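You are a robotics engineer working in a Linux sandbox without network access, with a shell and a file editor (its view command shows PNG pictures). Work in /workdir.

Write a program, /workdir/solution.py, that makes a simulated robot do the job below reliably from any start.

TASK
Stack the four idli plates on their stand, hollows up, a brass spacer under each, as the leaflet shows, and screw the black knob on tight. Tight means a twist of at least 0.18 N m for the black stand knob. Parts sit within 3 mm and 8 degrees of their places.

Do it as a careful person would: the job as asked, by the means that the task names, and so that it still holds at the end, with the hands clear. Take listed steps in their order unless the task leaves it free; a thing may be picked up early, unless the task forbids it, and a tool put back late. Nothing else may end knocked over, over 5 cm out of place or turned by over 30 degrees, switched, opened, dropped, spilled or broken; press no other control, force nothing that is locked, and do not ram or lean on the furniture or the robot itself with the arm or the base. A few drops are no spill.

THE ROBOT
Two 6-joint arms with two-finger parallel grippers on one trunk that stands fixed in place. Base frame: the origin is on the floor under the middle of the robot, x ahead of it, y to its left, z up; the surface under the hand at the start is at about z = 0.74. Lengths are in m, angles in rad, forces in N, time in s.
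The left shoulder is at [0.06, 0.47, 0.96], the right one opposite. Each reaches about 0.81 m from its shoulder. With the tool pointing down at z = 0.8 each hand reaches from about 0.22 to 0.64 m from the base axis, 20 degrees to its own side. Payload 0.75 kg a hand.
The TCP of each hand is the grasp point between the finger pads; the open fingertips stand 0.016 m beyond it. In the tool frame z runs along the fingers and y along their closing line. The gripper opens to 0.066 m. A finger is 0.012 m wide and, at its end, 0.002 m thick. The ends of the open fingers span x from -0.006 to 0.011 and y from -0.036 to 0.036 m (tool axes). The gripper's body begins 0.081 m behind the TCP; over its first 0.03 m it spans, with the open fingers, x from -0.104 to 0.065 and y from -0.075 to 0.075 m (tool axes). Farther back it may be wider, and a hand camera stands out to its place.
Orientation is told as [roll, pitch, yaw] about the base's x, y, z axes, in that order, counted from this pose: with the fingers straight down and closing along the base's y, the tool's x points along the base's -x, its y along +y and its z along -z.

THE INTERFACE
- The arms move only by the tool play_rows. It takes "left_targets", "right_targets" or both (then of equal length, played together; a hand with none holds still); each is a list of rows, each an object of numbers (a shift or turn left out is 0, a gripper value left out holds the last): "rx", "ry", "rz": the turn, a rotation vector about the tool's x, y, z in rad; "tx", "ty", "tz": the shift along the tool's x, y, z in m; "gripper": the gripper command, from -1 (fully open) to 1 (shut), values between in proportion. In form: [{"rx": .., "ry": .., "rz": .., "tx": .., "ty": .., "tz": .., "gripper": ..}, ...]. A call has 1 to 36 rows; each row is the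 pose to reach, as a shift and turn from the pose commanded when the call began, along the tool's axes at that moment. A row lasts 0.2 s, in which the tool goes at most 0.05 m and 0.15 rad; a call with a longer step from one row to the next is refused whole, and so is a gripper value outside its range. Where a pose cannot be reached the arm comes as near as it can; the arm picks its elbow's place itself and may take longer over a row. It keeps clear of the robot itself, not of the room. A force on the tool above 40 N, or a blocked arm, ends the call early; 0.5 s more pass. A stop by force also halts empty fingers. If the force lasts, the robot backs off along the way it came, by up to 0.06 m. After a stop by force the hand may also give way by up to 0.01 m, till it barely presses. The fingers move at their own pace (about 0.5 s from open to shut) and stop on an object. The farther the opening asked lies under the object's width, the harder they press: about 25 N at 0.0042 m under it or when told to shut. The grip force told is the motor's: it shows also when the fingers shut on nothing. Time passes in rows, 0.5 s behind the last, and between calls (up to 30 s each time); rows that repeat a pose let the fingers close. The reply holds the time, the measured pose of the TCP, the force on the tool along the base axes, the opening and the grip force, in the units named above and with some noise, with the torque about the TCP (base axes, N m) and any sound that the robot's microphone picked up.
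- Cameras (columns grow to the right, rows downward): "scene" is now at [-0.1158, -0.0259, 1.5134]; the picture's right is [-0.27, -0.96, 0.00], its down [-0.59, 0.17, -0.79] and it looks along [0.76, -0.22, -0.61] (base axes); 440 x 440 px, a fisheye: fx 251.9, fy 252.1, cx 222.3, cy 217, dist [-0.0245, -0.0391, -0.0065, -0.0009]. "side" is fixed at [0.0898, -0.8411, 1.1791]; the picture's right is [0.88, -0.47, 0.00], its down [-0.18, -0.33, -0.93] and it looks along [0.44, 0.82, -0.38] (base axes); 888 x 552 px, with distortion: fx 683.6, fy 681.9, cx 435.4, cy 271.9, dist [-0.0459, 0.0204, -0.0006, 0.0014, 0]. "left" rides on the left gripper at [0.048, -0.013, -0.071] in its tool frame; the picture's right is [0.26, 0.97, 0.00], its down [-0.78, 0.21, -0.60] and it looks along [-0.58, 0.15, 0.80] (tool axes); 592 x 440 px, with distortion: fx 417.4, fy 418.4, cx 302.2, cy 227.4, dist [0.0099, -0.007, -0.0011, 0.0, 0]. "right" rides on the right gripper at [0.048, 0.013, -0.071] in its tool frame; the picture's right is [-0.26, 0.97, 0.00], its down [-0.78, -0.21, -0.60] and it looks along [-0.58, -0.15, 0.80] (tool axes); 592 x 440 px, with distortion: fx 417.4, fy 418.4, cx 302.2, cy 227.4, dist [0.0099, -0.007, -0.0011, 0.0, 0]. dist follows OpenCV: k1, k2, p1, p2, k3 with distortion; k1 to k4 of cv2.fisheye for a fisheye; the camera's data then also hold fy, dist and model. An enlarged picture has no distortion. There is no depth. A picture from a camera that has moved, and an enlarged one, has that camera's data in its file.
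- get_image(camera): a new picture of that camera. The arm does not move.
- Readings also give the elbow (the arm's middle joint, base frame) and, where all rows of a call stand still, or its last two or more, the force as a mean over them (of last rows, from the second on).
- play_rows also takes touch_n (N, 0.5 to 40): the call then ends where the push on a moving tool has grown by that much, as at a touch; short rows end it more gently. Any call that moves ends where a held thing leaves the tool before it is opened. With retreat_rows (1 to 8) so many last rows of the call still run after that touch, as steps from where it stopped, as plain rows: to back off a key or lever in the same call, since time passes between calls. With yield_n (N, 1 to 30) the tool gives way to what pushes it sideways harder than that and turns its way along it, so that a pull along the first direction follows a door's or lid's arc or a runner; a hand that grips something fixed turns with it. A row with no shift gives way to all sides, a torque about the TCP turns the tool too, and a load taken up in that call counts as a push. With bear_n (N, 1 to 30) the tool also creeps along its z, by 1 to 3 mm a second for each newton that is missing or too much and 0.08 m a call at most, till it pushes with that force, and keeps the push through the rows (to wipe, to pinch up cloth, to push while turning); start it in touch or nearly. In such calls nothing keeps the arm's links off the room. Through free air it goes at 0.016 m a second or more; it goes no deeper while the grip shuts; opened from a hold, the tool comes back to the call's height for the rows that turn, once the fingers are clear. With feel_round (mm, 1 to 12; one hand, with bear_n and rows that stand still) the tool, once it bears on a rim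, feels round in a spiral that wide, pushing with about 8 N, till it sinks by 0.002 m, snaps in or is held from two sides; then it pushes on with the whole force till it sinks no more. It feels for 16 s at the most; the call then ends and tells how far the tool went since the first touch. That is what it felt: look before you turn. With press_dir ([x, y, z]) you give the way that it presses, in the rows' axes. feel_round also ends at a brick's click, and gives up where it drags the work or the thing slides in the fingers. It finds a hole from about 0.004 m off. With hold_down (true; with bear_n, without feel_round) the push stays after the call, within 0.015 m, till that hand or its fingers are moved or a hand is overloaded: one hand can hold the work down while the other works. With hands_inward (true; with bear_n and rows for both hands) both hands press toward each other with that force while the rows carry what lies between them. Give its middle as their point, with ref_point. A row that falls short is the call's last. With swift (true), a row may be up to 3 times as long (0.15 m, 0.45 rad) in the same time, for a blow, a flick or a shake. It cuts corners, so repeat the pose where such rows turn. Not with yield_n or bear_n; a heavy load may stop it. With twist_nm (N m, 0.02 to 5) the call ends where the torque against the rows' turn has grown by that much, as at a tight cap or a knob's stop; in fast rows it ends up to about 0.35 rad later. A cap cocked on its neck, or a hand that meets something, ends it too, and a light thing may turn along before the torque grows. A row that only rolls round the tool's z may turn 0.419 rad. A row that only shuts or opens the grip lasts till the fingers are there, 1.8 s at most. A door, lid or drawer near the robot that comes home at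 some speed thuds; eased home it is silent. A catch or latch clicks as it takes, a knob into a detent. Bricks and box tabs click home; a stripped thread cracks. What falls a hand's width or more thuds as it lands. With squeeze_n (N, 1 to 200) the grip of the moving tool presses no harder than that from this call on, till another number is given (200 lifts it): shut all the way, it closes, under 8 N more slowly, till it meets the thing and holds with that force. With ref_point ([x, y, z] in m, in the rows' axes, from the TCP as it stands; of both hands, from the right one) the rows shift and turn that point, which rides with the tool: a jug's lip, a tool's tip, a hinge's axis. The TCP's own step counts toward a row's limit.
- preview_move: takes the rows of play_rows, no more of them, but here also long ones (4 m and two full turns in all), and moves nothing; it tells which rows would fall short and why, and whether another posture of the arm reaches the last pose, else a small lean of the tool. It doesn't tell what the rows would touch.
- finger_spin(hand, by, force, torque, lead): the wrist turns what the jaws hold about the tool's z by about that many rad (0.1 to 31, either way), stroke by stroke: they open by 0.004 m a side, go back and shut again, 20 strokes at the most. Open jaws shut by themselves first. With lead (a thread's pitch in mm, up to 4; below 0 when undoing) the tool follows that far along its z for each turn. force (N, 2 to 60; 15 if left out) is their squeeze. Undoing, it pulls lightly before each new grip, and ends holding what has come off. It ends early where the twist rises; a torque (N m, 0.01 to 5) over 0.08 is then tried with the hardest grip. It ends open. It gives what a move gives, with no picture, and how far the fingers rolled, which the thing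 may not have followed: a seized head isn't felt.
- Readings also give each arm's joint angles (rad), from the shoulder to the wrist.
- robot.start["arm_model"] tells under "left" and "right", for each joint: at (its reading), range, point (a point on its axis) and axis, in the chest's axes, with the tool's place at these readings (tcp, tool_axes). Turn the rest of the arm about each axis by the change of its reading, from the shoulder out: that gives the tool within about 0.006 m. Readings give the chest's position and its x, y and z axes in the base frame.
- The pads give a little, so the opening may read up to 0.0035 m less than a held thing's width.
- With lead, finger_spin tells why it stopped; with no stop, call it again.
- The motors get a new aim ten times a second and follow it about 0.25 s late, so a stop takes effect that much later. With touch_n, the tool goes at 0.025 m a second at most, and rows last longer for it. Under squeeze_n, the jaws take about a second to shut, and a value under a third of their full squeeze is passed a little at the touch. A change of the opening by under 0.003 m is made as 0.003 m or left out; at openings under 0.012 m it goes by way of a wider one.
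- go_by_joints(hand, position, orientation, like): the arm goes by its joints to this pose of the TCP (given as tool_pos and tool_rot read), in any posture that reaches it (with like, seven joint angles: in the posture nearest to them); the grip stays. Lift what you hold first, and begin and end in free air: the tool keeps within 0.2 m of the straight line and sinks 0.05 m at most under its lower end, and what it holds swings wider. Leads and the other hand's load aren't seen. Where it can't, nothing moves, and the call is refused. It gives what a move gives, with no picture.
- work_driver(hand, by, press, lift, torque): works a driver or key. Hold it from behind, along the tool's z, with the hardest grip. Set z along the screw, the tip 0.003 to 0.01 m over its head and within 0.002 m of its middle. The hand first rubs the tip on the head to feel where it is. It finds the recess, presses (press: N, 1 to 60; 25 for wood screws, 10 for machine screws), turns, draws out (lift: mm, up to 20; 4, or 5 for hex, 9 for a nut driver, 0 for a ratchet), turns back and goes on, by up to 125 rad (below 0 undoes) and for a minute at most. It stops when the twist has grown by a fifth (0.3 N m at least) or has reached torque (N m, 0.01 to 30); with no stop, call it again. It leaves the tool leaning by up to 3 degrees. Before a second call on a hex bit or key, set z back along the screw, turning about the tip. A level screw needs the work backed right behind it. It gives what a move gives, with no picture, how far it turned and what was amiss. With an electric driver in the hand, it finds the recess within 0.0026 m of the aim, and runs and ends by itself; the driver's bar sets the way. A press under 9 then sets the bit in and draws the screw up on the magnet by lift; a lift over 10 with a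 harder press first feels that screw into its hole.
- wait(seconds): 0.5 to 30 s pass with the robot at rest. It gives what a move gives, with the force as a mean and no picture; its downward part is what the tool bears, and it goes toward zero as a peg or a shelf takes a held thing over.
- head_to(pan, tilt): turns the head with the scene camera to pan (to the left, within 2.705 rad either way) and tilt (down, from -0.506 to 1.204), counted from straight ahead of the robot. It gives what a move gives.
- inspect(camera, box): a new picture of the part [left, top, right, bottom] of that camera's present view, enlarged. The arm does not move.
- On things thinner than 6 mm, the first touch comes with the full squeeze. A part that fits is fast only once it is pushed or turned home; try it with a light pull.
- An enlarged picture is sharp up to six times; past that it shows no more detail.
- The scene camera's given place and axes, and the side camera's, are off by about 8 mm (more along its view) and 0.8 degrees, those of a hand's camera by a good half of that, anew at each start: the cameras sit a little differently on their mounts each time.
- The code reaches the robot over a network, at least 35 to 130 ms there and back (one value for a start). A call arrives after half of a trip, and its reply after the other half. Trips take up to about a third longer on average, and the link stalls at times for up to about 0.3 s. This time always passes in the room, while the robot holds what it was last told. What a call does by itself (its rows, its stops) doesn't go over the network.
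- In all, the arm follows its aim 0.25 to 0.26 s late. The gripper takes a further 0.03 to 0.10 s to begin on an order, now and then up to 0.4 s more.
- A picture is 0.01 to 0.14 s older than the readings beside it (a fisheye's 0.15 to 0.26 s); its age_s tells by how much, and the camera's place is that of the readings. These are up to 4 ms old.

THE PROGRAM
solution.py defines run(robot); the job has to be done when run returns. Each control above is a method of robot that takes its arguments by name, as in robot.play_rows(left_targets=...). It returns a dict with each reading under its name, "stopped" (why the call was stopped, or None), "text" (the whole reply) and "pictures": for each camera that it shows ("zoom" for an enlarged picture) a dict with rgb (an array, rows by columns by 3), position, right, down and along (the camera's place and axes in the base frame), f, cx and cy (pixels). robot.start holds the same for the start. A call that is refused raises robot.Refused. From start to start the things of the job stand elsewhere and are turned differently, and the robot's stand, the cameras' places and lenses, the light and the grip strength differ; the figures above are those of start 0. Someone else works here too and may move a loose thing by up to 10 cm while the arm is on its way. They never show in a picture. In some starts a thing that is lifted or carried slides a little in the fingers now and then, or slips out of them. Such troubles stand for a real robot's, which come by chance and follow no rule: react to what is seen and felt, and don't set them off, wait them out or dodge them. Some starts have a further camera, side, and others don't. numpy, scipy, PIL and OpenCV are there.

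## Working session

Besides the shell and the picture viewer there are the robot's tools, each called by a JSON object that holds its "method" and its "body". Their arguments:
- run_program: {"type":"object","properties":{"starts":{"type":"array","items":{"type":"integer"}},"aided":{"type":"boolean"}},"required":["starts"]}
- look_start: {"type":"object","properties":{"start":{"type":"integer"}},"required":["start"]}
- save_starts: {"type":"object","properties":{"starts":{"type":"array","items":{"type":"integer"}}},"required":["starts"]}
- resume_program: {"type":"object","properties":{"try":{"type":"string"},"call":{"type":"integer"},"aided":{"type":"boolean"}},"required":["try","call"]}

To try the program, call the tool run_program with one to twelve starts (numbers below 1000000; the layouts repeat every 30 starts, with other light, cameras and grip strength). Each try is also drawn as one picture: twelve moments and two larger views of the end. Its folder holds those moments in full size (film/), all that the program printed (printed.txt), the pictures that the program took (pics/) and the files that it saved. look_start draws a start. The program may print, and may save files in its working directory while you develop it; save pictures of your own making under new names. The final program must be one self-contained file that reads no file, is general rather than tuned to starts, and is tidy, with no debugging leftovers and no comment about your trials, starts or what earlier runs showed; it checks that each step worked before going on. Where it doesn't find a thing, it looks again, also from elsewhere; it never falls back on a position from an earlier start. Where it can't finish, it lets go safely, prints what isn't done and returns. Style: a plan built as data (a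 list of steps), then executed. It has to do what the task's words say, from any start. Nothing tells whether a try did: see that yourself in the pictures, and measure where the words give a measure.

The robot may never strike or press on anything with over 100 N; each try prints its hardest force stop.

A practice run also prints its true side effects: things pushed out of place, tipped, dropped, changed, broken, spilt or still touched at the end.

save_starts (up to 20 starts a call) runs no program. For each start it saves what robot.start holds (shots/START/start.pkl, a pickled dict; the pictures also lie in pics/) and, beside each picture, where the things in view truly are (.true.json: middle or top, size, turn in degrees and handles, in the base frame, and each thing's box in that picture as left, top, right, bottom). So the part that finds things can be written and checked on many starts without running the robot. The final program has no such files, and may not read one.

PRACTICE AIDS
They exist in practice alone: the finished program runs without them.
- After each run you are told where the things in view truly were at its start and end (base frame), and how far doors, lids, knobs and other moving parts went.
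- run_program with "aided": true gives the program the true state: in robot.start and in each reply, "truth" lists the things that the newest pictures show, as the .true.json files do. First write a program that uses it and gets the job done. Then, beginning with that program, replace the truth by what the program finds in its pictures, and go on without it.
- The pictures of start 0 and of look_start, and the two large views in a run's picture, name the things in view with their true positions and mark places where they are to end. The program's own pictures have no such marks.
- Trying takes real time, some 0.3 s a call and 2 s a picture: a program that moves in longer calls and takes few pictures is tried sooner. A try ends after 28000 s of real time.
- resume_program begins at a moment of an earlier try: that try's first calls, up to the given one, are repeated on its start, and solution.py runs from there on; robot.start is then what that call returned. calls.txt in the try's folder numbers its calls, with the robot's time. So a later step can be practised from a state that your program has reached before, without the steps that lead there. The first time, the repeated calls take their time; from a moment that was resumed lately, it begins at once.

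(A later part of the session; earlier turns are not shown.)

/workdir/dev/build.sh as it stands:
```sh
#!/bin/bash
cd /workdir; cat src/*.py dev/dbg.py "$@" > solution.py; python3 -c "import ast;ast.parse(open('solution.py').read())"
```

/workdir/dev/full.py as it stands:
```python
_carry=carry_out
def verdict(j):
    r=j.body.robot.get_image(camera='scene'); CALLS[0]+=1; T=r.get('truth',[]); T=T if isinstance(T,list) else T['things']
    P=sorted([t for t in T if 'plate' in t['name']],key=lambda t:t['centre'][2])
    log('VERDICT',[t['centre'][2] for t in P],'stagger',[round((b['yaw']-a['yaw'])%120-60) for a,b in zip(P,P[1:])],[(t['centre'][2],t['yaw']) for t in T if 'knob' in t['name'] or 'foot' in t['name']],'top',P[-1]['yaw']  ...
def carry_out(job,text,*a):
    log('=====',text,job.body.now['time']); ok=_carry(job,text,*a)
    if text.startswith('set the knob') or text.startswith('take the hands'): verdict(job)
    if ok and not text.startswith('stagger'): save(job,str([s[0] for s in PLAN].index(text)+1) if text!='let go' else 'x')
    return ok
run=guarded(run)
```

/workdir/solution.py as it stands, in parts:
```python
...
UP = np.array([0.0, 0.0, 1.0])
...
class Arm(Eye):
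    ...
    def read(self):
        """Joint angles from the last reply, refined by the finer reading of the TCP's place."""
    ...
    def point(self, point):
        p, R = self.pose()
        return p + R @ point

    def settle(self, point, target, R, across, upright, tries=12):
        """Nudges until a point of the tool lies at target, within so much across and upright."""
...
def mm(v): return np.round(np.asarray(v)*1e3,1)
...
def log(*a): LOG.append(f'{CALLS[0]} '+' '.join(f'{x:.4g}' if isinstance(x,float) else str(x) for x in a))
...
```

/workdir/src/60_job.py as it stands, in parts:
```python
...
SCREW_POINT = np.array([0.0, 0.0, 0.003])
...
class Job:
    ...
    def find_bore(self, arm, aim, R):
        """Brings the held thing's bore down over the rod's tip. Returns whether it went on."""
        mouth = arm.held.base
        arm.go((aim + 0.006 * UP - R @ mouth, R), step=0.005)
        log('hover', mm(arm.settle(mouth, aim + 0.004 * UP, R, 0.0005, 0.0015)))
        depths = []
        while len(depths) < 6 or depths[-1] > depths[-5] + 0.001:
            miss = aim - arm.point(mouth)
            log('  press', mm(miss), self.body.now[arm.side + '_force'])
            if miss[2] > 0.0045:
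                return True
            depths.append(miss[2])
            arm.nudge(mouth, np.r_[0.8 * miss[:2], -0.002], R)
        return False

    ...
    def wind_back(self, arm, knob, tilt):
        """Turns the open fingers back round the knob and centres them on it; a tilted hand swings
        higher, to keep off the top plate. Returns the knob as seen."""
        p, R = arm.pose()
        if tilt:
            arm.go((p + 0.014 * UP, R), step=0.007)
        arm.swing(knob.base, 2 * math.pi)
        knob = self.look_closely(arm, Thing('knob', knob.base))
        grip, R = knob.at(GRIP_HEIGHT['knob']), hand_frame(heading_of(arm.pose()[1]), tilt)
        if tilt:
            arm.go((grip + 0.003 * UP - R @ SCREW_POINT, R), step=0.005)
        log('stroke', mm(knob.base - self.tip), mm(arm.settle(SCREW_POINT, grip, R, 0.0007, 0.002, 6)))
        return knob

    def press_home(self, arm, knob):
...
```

```bash
cd /workdir && sed -n 40,300p src/30_things.py; cat src/40_survey.py
```

```text
    @property
    def centre(self):
        return self.at(HEIGHT[self.kind] / 2)

    def reversed(self):
        """The same thing with its other end counted as the top."""
        return Thing(self.kind, self.at(HEIGHT[self.kind]), self.axes * [1, -1, -1])

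    def in_hand(self, p, R):
        """The thing in the axes of a tool with this pose."""
        return Thing(self.kind, R.T @ (self.base - p), R.T @ self.axes)


def in_fingers(points, opening):
    """Which points, given in tool axes, lie inside a finger."""
    x, y, back = points[..., 0], np.abs(points[..., 1]) - opening / 2, FINGER_END - points[..., 2]
    return ((back > -0.0005) & (back < 0.1) & (y > 0.0003) & (y < 0.003 + 0.43 * back)
            & (x > -0.002 - 0.3 * back) & (x < 0.009 + 0.21 * back))


def finger_edges(opening):
    """The fingers' outline as the hand's own camera sees it, in tool axes."""
    edges = []
    for s in (1, -1):
        y = opening / 2
        edges += [line_edges([-0.00225, s * (y + 0.00017), 0.014], [-0.01585, s * (y + 0.00393), -0.024], [0, -s, 0], 20),
                  line_edges([0.00666, s * y, FINGER_END], [-0.00003, s * y, FINGER_END], [0, -s, 0], 8),
                  line_edges([0.00857, s * (y + 0.00296), 0.014], [0.01389, s * (y + 0.01415), -0.012], [1, 0, 1], 20)]
    return np.vstack(edges)


def find_mount(view, opening):
    """How the camera sits off its nominal place on the hand (shift and turn), from the fingers in
    a view whose camera is given in tool axes. Returns None if they were not made out."""
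    edges = finger_edges(opening)
    shifts = grid([0.014, 0.014, 0.016], 0.001)
    start = np.r_[-shifts[shift_scores(view, view.grey, edges[::2], shifts, 4.0, 0.4).argmax()], 0, 0, 0]

    def model(x):
        R = turn(x[3:])
        return np.hstack([(edges[:, :3] - view.pos - x[:3]) @ R + view.pos, edges[:, 3:6] @ R, edges[:, 6:] @ R])

    x, _, hits = fit_outline(view, view.grey, model, start, np.zeros(6), [0.006] * 3 + [0.006] * 3, (10, 5, 3, 2), 0.2)
    return x if share(hits) > 0.65 else None


def vent_groups(z, power):
    """Groups of four spots (complex positions) in the vents' pattern: spots, plate's centre, direction."""
    groups = []
    for i, j in zip(*np.nonzero(np.abs(np.abs(z[:, None] - z) - 0.008) < 0.002)):
        miss = [np.abs(z - z[j] - (z[j] - z[i]) * (7 + 5j * s) / 8) for s in (1, -1)]
        if max(m.min() for m in miss) < 0.0017:
            spots = [i, j, miss[0].argmin(), miss[1].argmin()]
            way = (z[spots[2]] + z[spots[3]]) / 2 - z[i]
            groups.append((spots, z[j] - 0.062 * way / abs(way), np.angle(way)))
    return sorted(groups, key=lambda group: -power[group[0]].min())[:16]


def find_plate(view, near, reach=0.04, axis=UP):
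    """The plate nearest to a guessed place, from the vent holes; its x axis points at a group of them."""
    res, half = 0.0004, PLATE_RADIUS + reach
    axes = frame_of(axis)
    middle = near + PLATE_FACE * axis
    xy, power = dark_spots(*view.flattened(middle, half, res, axes), 0.0012 / res, 0.015)
    xy = xy * res - half
    uv = view.project(middle + xy @ axes[:, :2].T)
    groups = vent_groups(xy[:, 0] + 1j * xy[:, 1], power)
    scale = view.pixels_per_metre(middle)

    def axes_of(x):
        return leaning(*x[3:5]) @ turn(UP * x[5])

    def vents(x):
        return view.project(VENTS @ axes_of(x).T + x[:3])

    found = []
    for spots, centre, yaw in groups:
        pairs = dict(enumerate(spots))
        for others, other_centre, other_yaw in groups:
            k = int(round((other_yaw - yaw) / THIRD)) % 3
            if 4 * k not in pairs and abs(other_centre - centre) < 0.035 and abs(wrap(other_yaw - yaw, THIRD)) < 0.35:
                pairs.update({4 * k + n: spot for n, spot in enumerate(others)})
        x = prior = np.r_[middle + axes[:, :2] @ [centre.real, centre.imag], turn_of(axes)[:2], yaw]
        for gate in (0.003, 0.0012, 0.0006, 0.0006):
            holes, seen = list(pairs), uv[list(pairs.values())]
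            x, _, _ = robust_fit(lambda x: (vents(x)[holes] - seen).ravel() / 0.12, x, prior,
                                 [0.03] * 3 + [0.06, 0.06, 0.5], 4)
            D = np.linalg.norm(vents(x)[:, None] - uv, axis=2)
            pairs = {n: D[n].argmin() for n in range(len(VENTS)) if D[n].min() < max(gate * scale, 1.0)}
            if len(pairs) < 4:
                break
        plate = Thing('plate', x[:3] - PLATE_FACE * axes_of(x)[:, 2], axes_of(x), len(pairs))
        if len(pairs) >= 6 and np.linalg.norm(plate.base - near) < reach + 0.02:
            found.append(plate)
            if len(pairs) >= 8:
                break
    return max(found, key=lambda plate: plate.quality, default=None)


def spacer_edges(view, base, axes):
    return np.vstack([arc_edges(base, axes, SPACER_RADIUS, SPACER_HEIGHT, 48),
                      arc_edges(base, axes, BORE_RADIUS, SPACER_HEIGHT, 24),
                      wall_edges(view, base, axes, SPACER_RADIUS, 0.001, SPACER_HEIGHT - 0.001, 5),
                      near_edges(view, base, axes, SPACER_RADIUS, 0, 10)])


def knob_edges(view, base, axes):
    first, last = facing(view, base, axes, KNOB_RADIUS)
    return np.vstack([far_edges(view, base, axes, *KNOB_CROWN, 40),
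                      arc_edges(base, axes, KNOB_RADIUS, STEM_HEIGHT, 12, first + 0.1, first + 0.9),
                      arc_edges(base, axes, KNOB_RADIUS, STEM_HEIGHT, 12, last - 0.9, last - 0.1)])


def foot_edges(view, base, axes):
    return np.vstack([far_edges(view, base, axes, FOOT_RADIUS - 0.0003, FOOT_RIM, 50),
                      near_edges(view, base, axes, FOOT_RADIUS - 0.0014, FOOT_RIM + 0.0005, 20),
                      near_edges(view, base, axes, FOOT_RADIUS, 0, 20),
                      wall_edges(view, base, axes, ROD_RADIUS, BOSS_TOP + 0.004, 0.05, 8)])


def hub_edges(view, base, axes):
    return np.vstack([arc_edges(base, axes, HUB_RADIUS, HUB_HEIGHT, 48), arc_edges(base, axes, BORE_RADIUS, HUB_HEIGHT, 24)])


def find_outline(view, kind, near, reach, axes=LEVEL, lean=0.003):
    """The spacer, knob, foot or plate's hub within reach (along x, y and z) of a guessed place."""
    edges, image, size, least = {'spacer': (spacer_edges, view.tones, SPACER_RADIUS, 0.04),
                                 'plate': (hub_edges, view.tones, HUB_RADIUS, 0.02),
                                 'knob': (knob_edges, view.grey, KNOB_RADIUS, 0.06),
                                 'foot': (foot_edges, view.tones, FOOT_RADIUS, 0.03)}[kind]
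    scale = view.pixels_per_metre(near)
    step = max(size / 16, max(reach) / 50, np.prod(reach) ** (1 / 3) / 12)
    blur = max(1.0, 0.7 * step * scale)
    shifts = grid(reach, step)
    start = near + shifts[shift_scores(view, image, edges(view, near, axes)[::2], shifts, blur, 4 * least).argmax()]
    x, cov, hits = fit_outline(view, image, lambda x: edges(view, x[:3], leaning(*x[3:]) @ axes), np.r_[start, 0, 0],
                               np.r_[near, 0, 0], np.r_[np.maximum(reach, 2e-4), lean, lean],
                               (2 * blur + 2, blur + 2, 3, 2), least)
    return Thing(kind, x[:3], leaning(*x[3:]) @ axes, share(hits))


def tumbled_edges(view, thing):
    """The outline of a spacer, plate or knob whichever way it lies."""
    if thing.kind == 'knob':
        parts = [hull_edges(view, np.vstack([arc_edges(thing.base, thing.axes, r, z, 24)[:, :3] for r, z in part]), n)
                 for part, n in ((KNOB_HEAD, 40), (KNOB_STEM, 26))]
        rings = [np.float32(view.project(part[:, :3])) for part in parts]
        return np.array([edge for part, ring, other in zip(parts, rings, rings[::-1]) for edge, uv in zip(part, ring)
                         if cv2.pointPolygonTest(other, uv, False) < 0])
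    end, bore = (thing, BORE_RADIUS) if (view.pos - thing.centre) @ thing.axis > 0 else (thing.reversed(), MOUTH_RADIUS)
    if thing.kind == 'spacer':
        return np.vstack([arc_edges(end.base, end.axes, r, SPACER_HEIGHT, 20) for r in (bore, SPACER_RADIUS)]
                         + [wall_edges(view, end.base, end.axes, SPACER_RADIUS, 0.001, SPACER_HEIGHT - 0.001, 6),
                            near_edges(view, end.base, end.axes, SPACER_RADIUS, 0, 10)])
    return np.vstack([hub_edges(view, end.base, end.axes)[::2], arc_edges(thing.base, thing.axes, PLATE_RADIUS, PLATE_FACE, 30)])


def find_tumbled(views, kind, middle, reach, axis, lean):
    """The thing whose middle is within reach (along x, y and z) of a guessed place, and whose axis is
    within so much lean of a guessed one, from one view or more."""
    def best(middle, axis, shifts, blur):
        thing = Thing(kind, middle - HEIGHT[kind] / 2 * axis, frame_of(axis))
        scores = np.array([shift_scores(view, view.grey if kind == 'knob' else view.tones, tumbled_edges(view, thing), shifts,
                                        max(1.0, blur * view.pixels_per_metre(middle)), 0.12) for view in views])
        n = scores.sum(0).argmax()
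        return (scores[:, n] + scores.max(1)).mean() / 2, middle + shifts[n], axis

    def round_about(axis, lean, apart):
        return [frame_of(axis) @ turn(UP * a) @ leaning(b, 0) @ UP for b in np.arange(0, lean + 1e-6, apart)
                for a in np.linspace(0, 2 * math.pi, max(1, round(2 * math.pi * math.sin(b) / apart)), endpoint=False)]

    step, apart = 0.002, (6 if kind == 'plate' else 20) * DEG
    found = [best(middle, way, grid(reach, step), 0.6 * step) for way in round_about(axis, lean, apart)]
    for count in (5, 2, 1):
        step, apart = step / 2, apart / 2
        shifts = grid(np.minimum(reach, 3 * step), step)
        found = [max((best(middle, way, shifts, 0.6 * step) for way in round_about(axis, min(lean, apart), apart)), key=lambda f: f[0])
                 for _, middle, axis in sorted(found, key=lambda f: -f[0])[:count]]
    quality, middle, axis = found[0]
    return Thing(kind, middle - HEIGHT[kind] / 2 * axis, frame_of(axis), quality, True)


def thread_scores(view, tip, ways, shifts):
    """How much more the picture is striped like a thread on the rod than beside it, after each shift in a plane."""
    res, half = 0.0001, np.abs(shifts).max() + 0.018
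    grey = np.log(view.flattened(tip, half, res, ways.T)[0].mean(2) + 40)
    wave = np.exp(2j * math.pi * res / PITCH * np.arange(len(grey)))[:, None] * (grey - cv2.GaussianBlur(grey, (0, 0), 5))
    stripes = np.float32(np.hypot(*(cv2.GaussianBlur(part, (0, 0), 2, sigmaY=10) for part in (wave.real, wave.imag))))
    stripes /= stripes + 0.01

    def mean_at(columns, heights):
        points = [[x * ROD_RADIUS, z - drop * math.sqrt(max(1 - x * x, 0))] for x in columns for z in heights]
        return sample(stripes, (shifts[:, None] + points + half) / res).mean(1)

    drop = ROD_RADIUS * (view.pos - tip)[2] / np.linalg.norm(flat(view.pos - tip))
    columns, heights = (-0.85, -0.6, -0.2, 0.2, 0.6, 0.85), np.linspace(-0.01, -0.003, 5)
    return (mean_at(columns, heights) - 0.6 * mean_at((-1.4, -1.15, 1.15, 1.4), heights)
            - 0.4 * mean_at(columns, (0.001, 0.003, 0.005)))


def rod_scores(view, tip, bare, shifts, step):
    """How well the picture shows the rod, with a length of it bare, after each shift of its tip."""
    ways = np.array([unit(np.cross(UP, tip - view.pos)), UP])
    edges = [wall_edges(view, tip, LEVEL, ROD_RADIUS, -bare, -CHAMFER, 20), far_edges(view, tip, LEVEL, TIP_RADIUS, 0, 20),
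             near_edges(view, tip, LEVEL, ROD_RADIUS, -THREAD, 8)]
    edges += [line_edges(tip + TIP_RADIUS * side, tip + ROD_RADIUS * side - CHAMFER * UP, side, 4) for side in (ways[0], -ways[0])]
    rays, ahead = tip + shifts - view.pos, np.cross(*ways)
    on_plane = (view.pos + rays * ((tip - view.pos) @ ahead / (rays @ ahead))[:, None] - tip) @ ways.T
    plane = grid([*np.abs(on_plane).max(0), 0], step)[:, :2]
    blur = max(1.0, 0.00018 * view.pixels_per_metre(tip))
    scores = shift_scores(view, view.tones, np.vstack(edges), plane @ ways, blur, 0.04) + thread_scores(view, tip, ways, plane)
    return sample(np.float32(scores).reshape(len(set(plane[:, 0])), -1).T, (on_plane - plane[0]) / step)


def find_rod(views, tip, bare, reach):
    """The rod's tip within reach (along x, y and z) of a guessed place, from one view or more."""
    for reach, step in ((reach, 0.00025), ([0.0012] * 3, 0.0001)):
        shifts = grid(reach, step)
        scores = np.array([rod_scores(view, tip, bare, shifts, step) for view in views])
        best = scores.sum(0).argmax()
        tip = tip + shifts[best]
    return Thing('rod', tip, quality=scores[:, best].min())


def find_held_plate(view, hub):
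    """The plate whose hub has been found, with the turn and lean that the visible vents show."""
    res, half = 0.0004, PLATE_RADIUS
    xy, _ = dark_spots(*view.flattened(hub.at(PLATE_FACE), half, res, hub.axes), 0.0012 / res, 0.015)
    uv = view.project(hub.at(PLATE_FACE) + (xy * res - half) @ hub.axes[:, :2].T)
    top, arms = hub.at(HUB_HEIGHT), (VENTS + (PLATE_FACE - HUB_HEIGHT) * UP) @ hub.axes.T
    gate = 0.0008 * view.pixels_per_metre(top)

    def misses(x):
        return view.project(top + arms @ turn(x).T)[:, None] - uv

    if len(uv) == 0:
        return None
    turns = [hub.axes @ [a, b, c] for a in (-0.015, 0, 0.015) for b in (-0.015, 0, 0.015) for c in np.arange(-0.3, 0.3, 0.008)]
    x = max(turns, key=lambda x: np.maximum(1.5 * gate - np.linalg.norm(misses(x), axis=2).min(1), 0).sum())
    for _ in range(2):
        D = np.linalg.norm(misses(x), axis=2)
        holes = np.nonzero(D.min(1) < 1.5 * gate)[0]
        x, _, r = robust_fit(lambda x: misses(x)[holes, D.argmin(1)[holes]].ravel() / 0.4, x, hub.axis * (x @ hub.axis),
                             [0.008, 0.008, 0.008], 3)
    axes = turn(x) @ hub.axes
    plate = Thing('plate', top - HUB_HEIGHT * axes[:, 2], axes, len(holes))
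    return plate if len(holes) >= 3 and np.abs(r).max() < 4 else None


# ---------------------------------------------------------------- surveying the table

NEAR, FAR, WIDE = 0.16, 0.82, 0.76       # the part of the table that is surveyed
CELL = 0.00125


def mosaic(views):
    """Pictures from one place, joined into one whose pixels are equal squares of the table top."""
    eye = views[0].pos
    x, y = np.meshgrid(np.arange(FAR, NEAR, -CELL), np.arange(WIDE, -WIDE, -CELL), indexing='ij')
    points = np.stack([x, y, np.full_like(x, TABLE)], -1)
    total, weights = np.zeros(points.shape), np.full(x.shape, 1e-6)
    for view in views:
        uv = view.project(points)
        weight = np.clip(np.minimum(uv, [view.w - 1, view.h - 1] - uv).min(2), 0, 20) * view.f[0] ** 4 * 1e-11
        total += weight[..., None] * sample(view.rgb, uv)
        weights += weight
    top = View(dict(rgb=total / weights[..., None], position=eye, right=[0, -1, 0], down=[-1, 0, 0], along=-UP,
                    f=(eye[2] - TABLE) / CELL, cx=(WIDE - eye[1]) / CELL, cy=(FAR - eye[0]) / CELL))
    top.points, top.seen = points, weights > 1e-3
    return top


def ring_mean(image, inner, outer):
    n = int(outer / CELL) + 1
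    r = CELL * np.hypot(*np.mgrid[-n:n + 1, -n:n + 1])
    kernel = np.float32((r >= inner) & (r <= outer))
    return cv2.filter2D(image, -1, kernel / kernel.sum())


def best_places(points, scores, least, apart, count):
    places = []
    while len(places) < count and scores.max() > least:
        places.append(points[scores.argmax()])
        scores = np.where(np.linalg.norm(points - places[-1], axis=1) < apart, least, scores)
    return places


def likely_places(top, kind, floor, upright=True):
    """Where things of a kind may stand, the likeliest first."""
    if kind in ('plate', 'foot'):
        radius, rim = (PLATE_RADIUS, PLATE_FACE + 0.002) if kind == 'plate' else (FOOT_RADIUS, FOOT_RIM)
        middle = np.array([(NEAR + FAR) / 2, 0, floor])
        shifts = grid([(FAR - NEAR) / 2, WIDE, 0], 0.005)
        scores = shift_scores(top, top.tones, arc_edges(middle, LEVEL, radius, rim, 36), shifts, 2.5, 0.1)
        return best_places(middle + shifts, scores, 0.2, 0.05, 6)
    if kind == 'spacer':
        red, green, blue = np.moveaxis(top.tones, 2, 0)
        yellow = np.minimum(green - blue, 0.25 + 2 * (red - green)) - 1.5 * np.maximum(red - green - 0.3, 0)
        scores = ring_mean(yellow, 0.005 * upright, 0.008) - ring_mean(yellow, 0.012, 0.016)
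        if upright:
            scores = np.minimum(scores, ring_mean(top.grey, 0.005, 0.008) - ring_mean(top.grey, 0, 0.0025))
        height, least = SPACER_HEIGHT, 0.08
    else:
        brightest = top.tones.max(2)
        dark = np.clip((np.median(brightest[top.seen]) - 0.45 - brightest) / 0.2, 0, 1)
        scores = ring_mean(dark, 0, 0.015) - 2 * ring_mean(dark, 0.027, 0.035)
        height, least = KNOB_HEIGHT - 0.009, 0.3
    points = top.points.reshape(-1, 3)
    points = top.pos + (points - top.pos) * (top.pos[2] - floor - height) / (top.pos[2] - TABLE) - height * UP
    return best_places(points, scores.ravel(), least, 0.017 if kind == 'spacer' else 0.04, 6)


def free_room(top, foot, height):
    """For each pixel of the table, how far the bare table top reaches round it. What the stand hides,
    with plates up to this height, counts as bare."""
    tones = cv2.GaussianBlur(top.tones, (0, 0), 1.0)
    distance = np.linalg.norm(top.points[..., :2] - foot[:2], axis=2)
    change = tones - np.median(tones[(distance > 0.085) & (distance < 0.11) & (top.points[..., 0] < foot[0] + 0.03)], 0)
    light = change.mean(2)
    bare = np.uint8((np.abs(change - light[..., None]).max(2) < 0.12) & (np.abs(light) < 0.4))
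    bare[distance < FOOT_RADIUS + 0.006] = 1
    for length, width in ((ROD_TOP, 0.02), (height, 0.2 * (height > 0.04))):
        ends = top.project(np.array([foot, foot + length * UP])).round().astype(int).tolist()
        cv2.line(bare, *map(tuple, ends), 1, 1 + int(width / CELL))
    bare = cv2.morphologyEx(bare, cv2.MORPH_CLOSE, np.ones((3, 3), np.uint8))
    return room_in(bare)


def clear_room(top):
    """For each pixel of the table, how far it is from any edge; a tray's floor counts as clear, too."""
    tones = cv2.GaussianBlur(top.tones, (0, 0), 1.5)
    slope = np.hypot(*np.gradient(tones, axis=(0, 1))).max(2)
    return room_in(np.uint8((slope < 0.035) & top.seen))


def room_in(mask):
    return CELL * cv2.distanceTransform(np.pad(mask, 1), cv2.DIST_L2, cv2.DIST_MASK_PRECISE)[1:-1, 1:-1]


class Eye:
    """What any camera can do with its method look()."""

    def table(self):
        return mosaic([self.look()])

    def find(self, kind, near, reach):
        """A thing that stands near a guessed place, or None. It is given the guess's height."""
        view = self.look(ball(near, max(RADIUS[kind], KNOB_RADIUS) + reach + 0.01))
        if kind == 'plate':
            thing = find_plate(view, near, reach)
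        else:
            thing = find_outline(view, kind, near, [reach, reach, 0.01 if kind == 'foot' else 0], lean=0.01)
            thing = thing if thing.quality > 0.6 else None
        if thing is not None:
            middle = thing.at(MIDDLE[kind]) - view.pos
            thing.seen_height, thing.eye, thing.ray = thing.base[2], view.pos, view.R.T @ unit(middle)
            thing.base = view.pos + middle * (near[2] + MIDDLE[kind] - view.pos[2]) / middle[2] - MIDDLE[kind] * UP
        return thing

    def gather(self, top, kind, floor):
        """The things of a kind in a view of the table, each borne out by an enlarged picture."""
        things = []
        for place in likely_places(top, kind, floor):
            thing = self.find(kind, place, 0.012)
            if thing is not None and all(np.linalg.norm(thing.base - other.base) > 0.015 for other in things):
                things.append(thing)
                yield thing
```

```bash
cd /workdir && python3 - <<'E'
p='src/60_job.py'; s=open(p).read()
s=s.replace("        log('hover', mm(arm.settle(mouth, aim + 0.004 * UP, R, 0.0005, 0.0015)))\n","        arm.settle(mouth, aim + 0.004 * UP, R, 0.0005, 0.0015)\n        log('hover', mm(aim + 0.004 * UP - arm.point(mouth)))\n")
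s=s.replace("        log('stroke', mm(knob.base - self.tip), mm(arm.settle(SCREW_POINT, grip, R, 0.0007, 0.002, 6)))\n","        arm.settle(SCREW_POINT, grip, R, 0.0007, 0.002, 6)\n        log('stroke', mm(knob.base - self.tip), mm(grip - arm.point(SCREW_POINT)))\n")
open(p,'w').write(s)
E
grep -n "log(" src/*.py | grep -v "np.log(" | cut -c1-190
cat > dev/final.py <<'E'
import glob,re,ast
out=[]
for f in sorted(glob.glob('/workdir/src/*.py')):
    for l in open(f):
        if re.match(r'\s*(if [^:]*: )?log\(',l): continue
        out.append(l)
s=''.join(out).rstrip('\n')+'\n'
ast.parse(s)
open('/workdir/solution.py','w').write(s)
print(len(s.splitlines()),'lines')
E
python3 -c "import pyflakes" ; python3 -m pylint --version
```

```text
src/60_job.py:92:                if farther: log('farther', farther)
src/60_job.py:161:        log('survey', mm(self.stand), [(t.kind, mm(t.base[:2]), round(t.quality, 2)) for t in self.loose])
src/60_job.py:209:            log('learn', arm.side, misfit, dg(arm.offsets), len(mounts[arm]), len(arm.sightings))
src/60_job.py:219:            log('feet', [pair[1].quality for pair in feet])
src/60_job.py:221:        log('agree', misfit, mm(self.head.mount[:3]), dg(self.head.mount[3:]), [dg(a.offsets[0]) for a in self.arms])
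src/60_job.py:237:                log('foot', mm(seen.base - base), seen.quality)
src/60_job.py:242:                if seen is not None: log('top plate', mm(seen.base - base), dg(seen.axis[:2]), dg(wrap(seen.yaw - self.due_yaw, THIRD)), seen.quality)
src/60_job.py:251:                log('top', kind, mm(top.base - base), top.quality)
src/60_job.py:270:        log('rod', mm(rod.base[:2]), mm(rod.base - guess), rod.quality)
src/60_job.py:282:        log('still', here, scores.max(), mm(shifts[scores.argmax()][:2]))
src/60_job.py:293:        log('place', mm(self.stand), mm(spots[cost.argmin()]), cost[0], cost.min(), left[cost.argmin()], right[cost.argmin()])
src/60_job.py:310:        log('rod width', arm.opening, dg(math.acos(-R[2, 2])))
src/60_job.py:315:        log('lifted', mm(arm.pose()[0] - p), self.body.now[arm.side + '_force'])
src/60_job.py:318:        log('carried', mm(arm.pose()[0] - p), dg(turn_of(arm.pose()[1] @ R.T)), self.body.now[arm.side + '_force'])
src/60_job.py:326:        log('set down', mm(self.stand - goal))
src/60_job.py:363:        log('grip', cost, dg(math.acos(-R[2, 2])), dg(wrap(heading_of(R) - arm.bearing(thing.base))))
src/60_job.py:375:            if seen is not None: log('look', thing.kind, mm(seen.base - thing.base), dg(seen.axis[:2]), seen.quality)
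src/60_job.py:388:        log('close', mm(seen.base - thing.base), seen.quality, dg(lean_of(seen.axis)))
src/60_job.py:394:        log('width', arm.opening)
src/60_job.py:407:        log('settle', mm(miss))
src/60_job.py:433:        log('held', mm(R.T @ (seen.base - base)), dg(turn_of(seen.axes @ axes.T)), seen.quality, arm.opening)
src/60_job.py:437:            log('  vents', mm(R.T @ (seen.base - base)), dg(turn_of(seen.axes @ axes.T)), seen.quality)
src/60_job.py:464:        log('hover', mm(aim + 0.004 * UP - arm.point(mouth)))
src/60_job.py:468:            log('  press', mm(miss), self.body.now[arm.side + '_force'])
src/60_job.py:481:            log('  lower', mm(np.r_[self.stand[:2], z] - arm.point(mouth)), self.body.now[arm.side + '_force'])
src/60_job.py:507:            log('knob depth', mm(self.tip - arm.point(arm.held.base)))
src/60_job.py:515:            log('through', rod.quality)
src/60_job.py:546:            log('stagger', dg(error))
src/60_job.py:574:        log('stroke', mm(knob.base - self.tip), mm(grip - arm.point(SCREW_POINT)))
src/60_job.py:585:        log('twists', np.round(twists, 2), mm(arm.pose()[0][2] - height), self.body.now[arm.side + '_gripper_force'])
src/60_job.py:641:        log('strays', kind, [(mm(g.centre), round(g.quality, 2)) for g in guesses])
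src/60_job.py:659:        log('looked over', mm(thing.centre), dg(lean_of(thing.axis)), dg(azimuth_of(thing.axis)), thing.quality)
src/60_job.py:676:        log('across', cost, dg(math.acos(-R[2, 2])), dg(wrap(heading_of(R) - arm.bearing(thing.base))))
src/60_job.py:694:                    log('spot', mm(points[n]), room[n], cost[n], aside, dg(tilt), dg(lean))
src/60_job.py:714:            log('offered', mm(seen.base - plate.base), seen.quality, giver.q.round(2), taker.q.round(2))
src/60_job.py:781:            log('TROUBLE', text, trouble, traceback.format_exc().count('\n'))Traceback (most recent call last):
  File "<string>", line 1, in <module>
    import pyflakes
ModuleNotFoundError: No module named 'pyflakes'
python3.13: No module named pylint
```

```bash
cd /workdir && dev/build.sh dev/full.py && ls runs | sed 's/.*start//' | sort -n | uniq -c | tr '\n' ' '
```

```text
     13 0       2 1       2 2       3 3       3 4      14 5       3 6       4 7       3 8       1 9       1 10      11 11       1 12       1 13       1 14       1 15       1 16       1 17       1 18       1 19 
```

{"method": "run_program", "body": {"starts": [42,30,31,32,33,34,35,36,37,38], "aided": true}}

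```text
start 42: the program ran to its end; ended at 670 s after 587 calls; force stops 0; side effects: none; picture: runs/043_start42/film.png
truly, at the start (base frame, m): idli stand foot middle [0.438, -0.038, 0.83], turned 90.0 degrees; brass spacer middle [0.297, 0.106, 0.751], turned -87.0 degrees; idli plate middle [0.329, 0.244, 0.755], turned -87.0 degrees; brass spacer middle [0.291, -0.274, 0.751], turned -92.0 degrees; idli plate middle [0.324, -0.413, 0.755], turned -67.0 degrees; brass spacer middle [0.357, 0.108, 0.751], turned -87.0 degrees; idli plate middle [0.506, 0.18, 0.755], turned -37.0 degrees; brass spacer middle [0.351, -0.277, 0.751], turned -92.0 degrees; idli plate middle [0.501, -0.348, 0.755], turned -17.0 degrees; black stand knob middle [0.469, -0.495, 0.758], turned 157.0 degrees; orange drying tray middle [0.412, -0.375, 0.746], turned -92.0 degrees; green drying tray middle [0.417, 0.206, 0.746], turned -87.0 degrees; idli stand leaflet middle [0.733, -0.066, 0.873], turned -91.0 degrees
truly, at the end (base frame, m): idli stand foot middle [0.38, -0.045, 0.83], turned -12.0 degrees; brass spacer middle [0.38, -0.045, 0.839], turned -141.0 degrees; idli plate middle [0.38, -0.045, 0.858], turned 43.0 degrees; brass spacer middle [0.38, -0.045, 0.763], turned -133.0 degrees; idli plate middle [0.38, -0.045, 0.782], turned -75.0 degrees; brass spacer middle [0.38, -0.045, 0.877], turned -159.0 degrees; idli plate middle [0.38, -0.045, 0.896], turned -136.0 degrees; brass spacer middle [0.38, -0.044, 0.801], turned -116.0 degrees; idli plate middle [0.38, -0.044, 0.82], turned -135.0 degrees; black stand knob middle [0.38, -0.045, 0.922], turned 170.0 degrees; orange drying tray middle [0.412, -0.375, 0.746], turned -92.0 degrees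; green drying tray middle [0.417, 0.206, 0.746], turned -88.0 degrees; yellow napkin middle [0.611, -0.66, 0.746], its own corners [[0.536, -0.658, 0.741], [0.434, -0.754, 0.742], [0.621, -0.598, 0.742], [0.805, -0.593, 0.749]], 54% lying open
The knob is tight: the wrist read 0.40 N m.
Done.

start 30: the program ran to its end; ended at 647 s after 566 calls; force stops 0; side effects: none; picture: runs/043_start30/film.png
truly, at the start (base frame, m): idli stand foot middle [0.461, 0.003, 0.83], turned 43.0 degrees; brass spacer middle [0.402, 0.192, 0.751], turned -91.0 degrees; idli plate middle [0.443, 0.329, 0.755], turned -91.0 degrees; brass spacer middle [0.389, -0.234, 0.751], turned -92.0 degrees; idli plate middle [0.423, -0.373, 0.755], turned -67.0 degrees; brass spacer middle [0.462, 0.192, 0.751], turned -91.0 degrees; idli plate middle [0.636, 0.313, 0.755], turned -178.0 degrees; brass spacer middle [0.436, -0.224, 0.751], turned 87.0 degrees; idli plate middle [0.6, -0.308, 0.755], turned -17.0 degrees; black stand knob middle [0.575, -0.446, 0.758], turned 173.0 degrees; orange drying tray middle [0.51, -0.334, 0.746], turned -92.0 degrees
truly, at the end (base frame, m): idli stand foot middle [0.376, -0.05, 0.83], turned -24.0 degrees; brass spacer middle [0.375, -0.05, 0.839], turned -141.0 degrees; idli plate middle [0.376, -0.05, 0.858], turned -178.0 degrees; brass spacer middle [0.376, -0.05, 0.763], turned -105.0 degrees; idli plate middle [0.376, -0.05, 0.782], turned -60.0 degrees; brass spacer middle [0.376, -0.05, 0.877], turned -154.0 degrees; idli plate middle [0.375, -0.05, 0.896], turned 119.0 degrees; brass spacer middle [0.377, -0.05, 0.801], turned 66.0 degrees; idli plate middle [0.376, -0.05, 0.82], turned 0.0 degrees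; black stand knob middle [0.376, -0.05, 0.922], turned -144.0 degrees; orange drying tray middle [0.51, -0.334, 0.746], turned -92.0 degrees; green drying tray middle [0.528, 0.285, 0.746], turned -91.0 degrees
The knob is tight: the wrist read 0.38 N m.
Done.

start 31: the program ran to its end; ended at 634 s after 565 calls; force stops 0; side effects: none; picture: runs/043_start31/film.png
truly, at the start (base frame, m): idli stand foot middle [0.356, 0.02, 0.83], turned 163.0 degrees; brass spacer middle [0.301, 0.22, 0.751], turned -84.0 degrees; idli plate middle [0.326, 0.36, 0.755], turned -84.0 degrees; brass spacer middle [0.295, -0.225, 0.751], turned -90.0 degrees; idli plate middle [0.334, -0.362, 0.755], turned -65.0 degrees; brass spacer middle [0.361, 0.226, 0.751], turned -84.0 degrees; idli plate middle [0.507, 0.306, 0.755], turned -34.0 degrees; brass spacer middle [0.332, -0.22, 0.751], turned 58.0 degrees; idli plate middle [0.508, -0.29, 0.755], turned -15.0 degrees; black stand knob middle [0.489, -0.478, 0.754], turned -60.0 degrees; orange drying tray middle [0.42, -0.32, 0.746], turned -90.0 degrees; green drying tray middle [0.416, 0.327, 0.746], turned -84.0 degrees
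truly, at the end (base frame, m): idli stand foot middle [0.323, -0.019, 0.83], turned -78.0 degrees; brass spacer middle [0.323, -0.019, 0.839], turned 82.0 degrees; idli plate middle [0.323, -0.019, 0.858], turned -99.0 degrees; brass spacer middle [0.323, -0.018, 0.763], turned 93.0 degrees; idli plate middle [0.323, -0.019, 0.782], turned 141.0 degrees; brass spacer middle [0.323, -0.019, 0.877], turned 63.0 degrees; idli plate middle [0.323, -0.019, 0.896], turned 81.0 degrees; brass spacer middle [0.324, -0.019, 0.801], turned -115.0 degrees; idli plate middle [0.324, -0.019, 0.82], turned -159.0 degrees; black stand knob middle [0.323, -0.019, 0.922], turned -179.0 degrees; orange drying tray middle [0.42, -0.32, 0.746], turned -90.0 degrees; green drying tray middle [0.416, 0.327, 0.746], turned -84.0 degrees; yellow napkin middle [0.611, -0.609, 0.746], its own corners [[0.537, -0.608, 0.741], [0.434, -0.704, 0.742], [0.621, -0.547, 0.742], [0.805, -0.543, 0.749]], 54% lying open
The knob is tight: the wrist read 0.40 N m.
Done.

start 32: the program ran to its end; ended at 674 s after 615 calls; force stops 0; side effects: none; picture: runs/043_start32/film.png
truly, at the start (base frame, m): idli stand foot middle [0.358, 0.027, 0.83], turned 172.0 degrees; brass spacer middle [0.282, 0.197, 0.751], turned -91.0 degrees; idli plate middle [0.324, 0.334, 0.755], turned -91.0 degrees; brass spacer middle [0.374, -0.217, 0.751], turned -22.0 degrees; idli plate middle [0.332, -0.351, 0.755], turned -64.0 degrees; brass spacer middle [0.342, 0.196, 0.751], turned -91.0 degrees; idli plate middle [0.513, 0.252, 0.755], turned -5.0 degrees; brass spacer middle [0.332, -0.218, 0.751], turned -33.0 degrees; idli plate middle [0.505, -0.275, 0.755], turned -14.0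 degrees; black stand knob middle [0.475, -0.403, 0.758], turned -89.0 degrees; orange drying tray middle [0.417, -0.307, 0.746], turned -89.0 degrees; green drying tray middle [0.409, 0.29, 0.746], turned -91.0 degrees; idli stand leaflet middle [0.732, -0.093, 0.873], turned -91.0 degrees
truly, at the end (base frame, m): idli stand foot middle [0.321, -0.019, 0.83], turned -48.0 degrees; brass spacer middle [0.321, -0.018, 0.839], turned 91.0 degrees; idli plate middle [0.32, -0.018, 0.858], turned 46.0 degrees; brass spacer middle [0.321, -0.018, 0.801], turned -173.0 degrees; idli plate middle [0.321, -0.019, 0.782], turned 167.0 degrees; brass spacer middle [0.32, -0.018, 0.877], turned 83.0 degrees; idli plate middle [0.32, -0.018, 0.896], turned 105.0 degrees; brass spacer middle [0.321, -0.019, 0.763], turned 174.0 degrees; idli plate middle [0.32, -0.018, 0.82], turned 107.0 degrees; black stand knob middle [0.321, -0.019, 0.922], turned 173.0 degrees; orange drying tray middle [0.417, -0.307, 0.746], turned -89.0 degrees; green drying tray middle [0.409, 0.29, 0.746], turned -91.0 degrees; yellow napkin middle [0.611, -0.61, 0.746], its own corners [[0.536, -0.608, 0.741], [0.434, -0.704, 0.742], [0.621, -0.548, 0.742], [0.805, -0.543, 0.749]], 54% lying open
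Trouble in the step "put plate 4 on the rod": stopped in row 5 (left hand): the held thing left the tool; the commanded pose is now the measured one
The knob is tight: the wrist read 0.41 N m.
Done.

start 33: the program ran to its end; ended at 589 s after 495 calls; force stops 0; side effects: none; picture: runs/043_start33/film.png
truly, at the start (base frame, m): idli stand foot middle [0.425, 0.085, 0.83], turned 127.0 degrees; brass spacer middle [0.31, 0.305, 0.751], turned -89.0 degrees; idli plate middle [0.347, 0.442, 0.755], turned -89.0 degrees; brass spacer middle [0.295, -0.125, 0.751], turned -90.0 degrees; idli plate middle [0.334, -0.262, 0.755], turned -65.0 degrees; brass spacer middle [0.37, 0.305, 0.751], turned -89.0 degrees; idli plate middle [0.543, 0.433, 0.755], turned 107.0 degrees; brass spacer middle [0.344, -0.115, 0.751], turned 61.0 degrees; idli plate middle [0.508, -0.19, 0.755], turned -15.0 degrees; black stand knob middle [0.49, -0.375, 0.754], turned -170.0 degrees; green drying tray middle [0.434, 0.401, 0.746], turned -89.0 degrees; orange drying tray middle [0.42, -0.22, 0.746], turned -90.0 degrees; idli stand leaflet middle [0.73, 0.08, 0.873], turned -90.0 degrees
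truly, at the end (base frame, m): idli stand foot middle [0.3, -0.005, 0.83], turned -88.0 degrees; brass spacer middle [0.3, -0.005, 0.839], turned 75.0 degrees; idli plate middle [0.299, -0.005, 0.858], turned 34.0 degrees; brass spacer middle [0.3, -0.004, 0.763], turned 95.0 degrees; idli plate middle [0.3, -0.005, 0.782], turned 154.0 degrees; brass spacer middle [0.3, -0.005, 0.877], turned 61.0 degrees; idli plate middle [0.3, -0.005, 0.896], turned -147.0 degrees; brass spacer middle [0.3, -0.005, 0.801], turned -179.0 degrees; idli plate middle [0.299, -0.005, 0.82], turned -146.0 degrees; black stand knob middle [0.3, -0.005, 0.922], turned 91.0 degrees; green drying tray middle [0.434, 0.402, 0.746], turned -89.0 degrees; orange drying tray middle [0.42, -0.22, 0.746], turned -90.0 degrees; yellow napkin middle [0.611, -0.51, 0.746], its own corners [[0.536, -0.508, 0.741], [0.434, -0.604, 0.742], [0.621, -0.448, 0.742], [0.805, -0.443, 0.749]], 54% lying open
The knob is tight: the wrist read 0.40 N m.
Done.

start 34: the program ran to its end; ended at 646 s after 590 calls; force stops 0; side effects: none; picture: runs/043_start34/film.png
truly, at the start (base frame, m): idli stand foot middle [0.52, -0.128, 0.83], turned 126.0 degrees; brass spacer middle [0.381, 0.08, 0.751], turned -89.0 degrees; idli plate middle [0.417, 0.218, 0.755], turned -89.0 degrees; brass spacer middle [0.392, -0.312, 0.751], turned -92.0 degrees; idli plate middle [0.426, -0.45, 0.755], turned -67.0 degrees; brass spacer middle [0.441, 0.082, 0.751], turned -89.0 degrees; idli plate middle [0.593, 0.149, 0.755], turned -39.0 degrees; brass spacer middle [0.452, -0.314, 0.751], turned -92.0 degrees; idli plate middle [0.602, -0.384, 0.755], turned -17.0 degrees; black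 stand knob middle [0.565, -0.511, 0.758], turned -92.0 degrees; green drying tray middle [0.504, 0.178, 0.746], turned -89.0 degrees; orange drying tray middle [0.513, -0.411, 0.746], turned -92.0 degrees
truly, at the end (base frame, m): idli stand foot middle [0.374, -0.041, 0.83], turned 18.0 degrees; brass spacer middle [0.373, -0.041, 0.839], turned 169.0 degrees; idli plate middle [0.374, -0.041, 0.858], turned 159.0 degrees; brass spacer middle [0.374, -0.041, 0.763], turned -124.0 degrees; idli plate middle [0.373, -0.04, 0.782], turned -78.0 degrees; brass spacer middle [0.374, -0.041, 0.877], turned 169.0 degrees; idli plate middle [0.373, -0.041, 0.896], turned -139.0 degrees; brass spacer middle [0.373, -0.04, 0.801], turned -127.0 degrees; idli plate middle [0.373, -0.04, 0.82], turned -137.0 degrees; black stand knob middle [0.374, -0.041, 0.922], turned -75.0 degrees; orange drying tray middle [0.513, -0.411, 0.746], turned -92.0 degrees; green drying tray middle [0.504, 0.178, 0.746], turned -89.0 degrees
The knob is tight: the wrist read 0.37 N m.
Done.

start 35: the program ran to its end; ended at 601 s after 525 calls; force stops 0; side effects: none; picture: runs/043_start35/film.png
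truly, at the start (base frame, m): idli stand foot middle [0.498, -0.015, 0.83], turned 161.0 degrees; brass spacer middle [0.295, 0.178, 0.751], turned -88.0 degrees; idli plate middle [0.328, 0.317, 0.755], turned -88.0 degrees; brass spacer middle [0.285, -0.228, 0.751], turned -91.0 degrees; idli plate middle [0.322, -0.365, 0.755], turned -66.0 degrees; brass spacer middle [0.355, 0.181, 0.751], turned -88.0 degrees; idli plate middle [0.576, 0.31, 0.756], turned 20.0 degrees; brass spacer middle [0.345, -0.229, 0.751], turned -91.0 degrees; idli plate middle [0.497, -0.296, 0.755], turned -16.0 degrees; black stand knob middle [0.463, -0.423, 0.758], turned -91.0 degrees; green drying tray middle [0.416, 0.278, 0.746], turned -88.0 degrees; orange drying tray middle [0.409, -0.324, 0.746], turned -91.0 degrees
truly, at the end (base frame, m): idli stand foot middle [0.368, -0.05, 0.83], turned 110.0 degrees; brass spacer middle [0.368, -0.05, 0.839], turned -97.0 degrees; idli plate middle [0.368, -0.05, 0.858], turned 83.0 degrees; brass spacer middle [0.368, -0.05, 0.763], turned -87.0 degrees; idli plate middle [0.368, -0.05, 0.782], turned -36.0 degrees; brass spacer middle [0.368, -0.05, 0.877], turned -115.0 degrees; idli plate middle [0.368, -0.05, 0.896], turned -97.0 degrees; brass spacer middle [0.368, -0.05, 0.801], turned -90.0 degrees; idli plate middle [0.369, -0.05, 0.82], turned -96.0 degrees; black stand knob middle [0.368, -0.05, 0.922], turned -30.0 degrees; orange drying tray middle [0.409, -0.324, 0.746], turned -91.0 degrees; green drying tray middle [0.414, 0.278, 0.746], turned -87.0 degrees; yellow napkin middle [0.611, -0.609, 0.746], its own corners [[0.537, -0.608, 0.741], [0.434, -0.704, 0.742], [0.621, -0.547, 0.742], [0.805, -0.543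, 0.749]], 54% lying open
The knob is tight: the wrist read 0.39 N m.
Done.

start 36: the program ran to its end; ended at 679 s after 630 calls; force stops 0; side effects: none; picture: runs/043_start36/film.png
truly, at the start (base frame, m): idli stand foot middle [0.519, 0.027, 0.83], turned 1.0 degrees; brass spacer middle [0.43, 0.244, 0.751], turned -89.0 degrees; idli plate middle [0.467, 0.382, 0.755], turned -89.0 degrees; brass spacer middle [0.445, -0.175, 0.751], turned -14.0 degrees; idli plate middle [0.476, -0.313, 0.755], turned -60.0 degrees; brass spacer middle [0.49, 0.245, 0.751], turned -89.0 degrees; idli plate middle [0.642, 0.313, 0.755], turned -39.0 degrees; brass spacer middle [0.494, -0.166, 0.751], turned 77.0 degrees; idli plate middle [0.644, -0.227, 0.755], turned -10.0 degrees; black stand knob middle [0.621, -0.357, 0.758], turned -85.0 degrees; green drying tray middle [0.553, 0.341, 0.746], turned -89.0 degrees; orange drying tray middle [0.559, -0.264, 0.746], turned -85.0 degrees
truly, at the end (base frame, m): idli stand foot middle [0.408, -0.063, 0.83], turned -177.0 degrees; brass spacer middle [0.408, -0.062, 0.839], turned 98.0 degrees; idli plate middle [0.408, -0.062, 0.858], turned -69.0 degrees; brass spacer middle [0.408, -0.062, 0.763], turned 156.0 degrees; idli plate middle [0.408, -0.062, 0.782], turned 172.0 degrees; brass spacer middle [0.408, -0.062, 0.877], turned 92.0 degrees; idli plate middle [0.408, -0.062, 0.896], turned 109.0 degrees; brass spacer middle [0.408, -0.062, 0.801], turned -116.0 degrees; idli plate middle [0.408, -0.062, 0.82], turned -128.0 degrees; black stand knob middle [0.408, -0.063, 0.922], turned -167.0 degrees; green drying tray middle [0.553, 0.341, 0.746], turned -89.0 degrees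; orange drying tray middle [0.559, -0.264, 0.746], turned -85.0 degrees
Trouble in the step "bring the stand within reach": the rod's tip is not where it should be
Trouble in the step "put plate 4 on the rod": the plate has slid in the fingers
Trouble in the step "put plate 4 on the rod": stopped in row 1 (left hand): the held thing left the tool; the commanded pose is now the measured one
The knob is tight: the wrist read 0.41 N m.
Done.

start 37: the program ran to its end; ended at 627 s after 552 calls; force stops 0; side effects: none; picture: runs/043_start37/film.png
truly, at the start (base frame, m): idli stand foot middle [0.569, -0.094, 0.83], turned 173.0 degrees; brass spacer middle [0.325, 0.152, 0.751], turned -90.0 degrees; idli plate middle [0.365, 0.289, 0.755], turned -90.0 degrees; brass spacer middle [0.34, -0.265, 0.751], turned -89.0 degrees; idli plate middle [0.381, -0.402, 0.755], turned -64.0 degrees; brass spacer middle [0.385, 0.152, 0.751], turned -90.0 degrees; idli plate middle [0.538, 0.216, 0.755], turned -40.0 degrees; brass spacer middle [0.4, -0.265, 0.751], turned -89.0 degrees; idli plate middle [0.554, -0.327, 0.755], turned -14.0 degrees; black stand knob middle [0.523, -0.456, 0.758], turned -89.0 degrees; green drying tray middle [0.45, 0.246, 0.746], turned -90.0 degrees; orange drying tray middle [0.467, -0.359, 0.746], turned -89.0 degrees
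truly, at the end (base frame, m): idli stand foot middle [0.379, -0.046, 0.83], turned 75.0 degrees; brass spacer middle [0.38, -0.047, 0.839], turned -149.0 degrees; idli plate middle [0.38, -0.046, 0.858], turned 168.0 degrees; brass spacer middle [0.379, -0.047, 0.763], turned -118.0 degrees; idli plate middle [0.379, -0.047, 0.782], turned -72.0 degrees; brass spacer middle [0.38, -0.046, 0.877], turned -179.0 degrees; idli plate middle [0.38, -0.046, 0.896], turned -133.0 degrees; brass spacer middle [0.38, -0.047, 0.801], turned -128.0 degrees; idli plate middle [0.38, -0.047, 0.82], turned -132.0 degrees; black stand knob middle [0.379, -0.046, 0.922], turned -67.0 degrees; orange drying tray middle [0.467, -0.359, 0.746], turned -89.0 degrees; green drying tray middle [0.45, 0.246, 0.746], turned -90.0 degrees
Trouble in the step "put spacer 4 on the rod": the spacer is not before the fingers
The knob is tight: the wrist read 0.38 N m.
Done.

start 38: the program ran to its end; ended at 781 s after 708 calls; force stops 0; side effects: none; picture: runs/043_start38/film.png
truly, at the start (base frame, m): idli stand foot middle [0.465, -0.01, 0.83], turned 145.0 degrees; brass spacer middle [0.288, 0.204, 0.751], turned -93.0 degrees; idli plate middle [0.334, 0.339, 0.755], turned -93.0 degrees; brass spacer middle [0.295, -0.225, 0.751], turned -90.0 degrees; idli plate middle [0.334, -0.362, 0.755], turned -65.0 degrees; brass spacer middle [0.348, 0.201, 0.751], turned -93.0 degrees; idli plate middle [0.525, 0.234, 0.756], turned 4.0 degrees; brass spacer middle [0.355, -0.225, 0.751], turned -90.0 degrees; idli plate middle [0.508, -0.29, 0.755], turned -15.0 degrees; black stand knob middle [0.475, -0.418, 0.758], turned -90.0 degrees; green drying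 tray middle [0.418, 0.292, 0.746], turned -93.0 degrees; orange drying tray middle [0.42, -0.32, 0.746], turned -90.0 degrees; idli stand leaflet middle [0.729, 0.041, 0.873], turned -89.0 degrees
truly, at the end (base frame, m): idli stand foot middle [0.371, -0.054, 0.83], turned 103.0 degrees; brass spacer middle [0.371, -0.055, 0.839], turned -81.0 degrees; idli plate middle [0.372, -0.055, 0.858], turned 93.0 degrees; brass spacer middle [0.371, -0.055, 0.763], turned -171.0 degrees; idli plate middle [0.371, -0.055, 0.782], turned -26.0 degrees; brass spacer middle [0.371, -0.055, 0.877], turned -127.0 degrees; idli plate middle [0.372, -0.054, 0.896], turned -87.0 degrees; brass spacer middle [0.372, -0.055, 0.801], turned -71.0 degrees; idli plate middle [0.371, -0.055, 0.82], turned -87.0 degrees; black stand knob middle [0.371, -0.054, 0.922], turned -20.0 degrees; orange drying tray middle [0.42, -0.32, 0.746], turned -90.0 degrees; green drying tray middle [0.418, 0.292, 0.746], turned -93.0 degrees; yellow napkin middle [0.611, -0.61, 0.746], its own corners [[0.536, -0.608, 0.741], [0.434, -0.704, 0.742], [0.621, -0.548, 0.742], [0.805, -0.543, 0.749]], 54% lying open
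Trouble in the step "put spacer 1 on the rod": the fingers did not close on the spacer
Trouble in the step "put spacer 1 on the rod": stopped in row 5 (right hand): the held thing left the tool; the commanded pose is now the measured one
Trouble in the step "put spacer 3 on the rod": stopped in row 5 (left hand): the held thing left the tool; the commanded pose is now the measured one
Trouble in the step "put plate 3 on the rod": stopped in row 5 (left hand): the held thing left the tool; the commanded pose is now the measured one
Trouble in the step "put plate 3 on the rod": stopped in row 5 (left hand): the held thing left the tool; the commanded pose is now the measured one
The knob is tight: the wrist read 0.37 N m.
Done.
```

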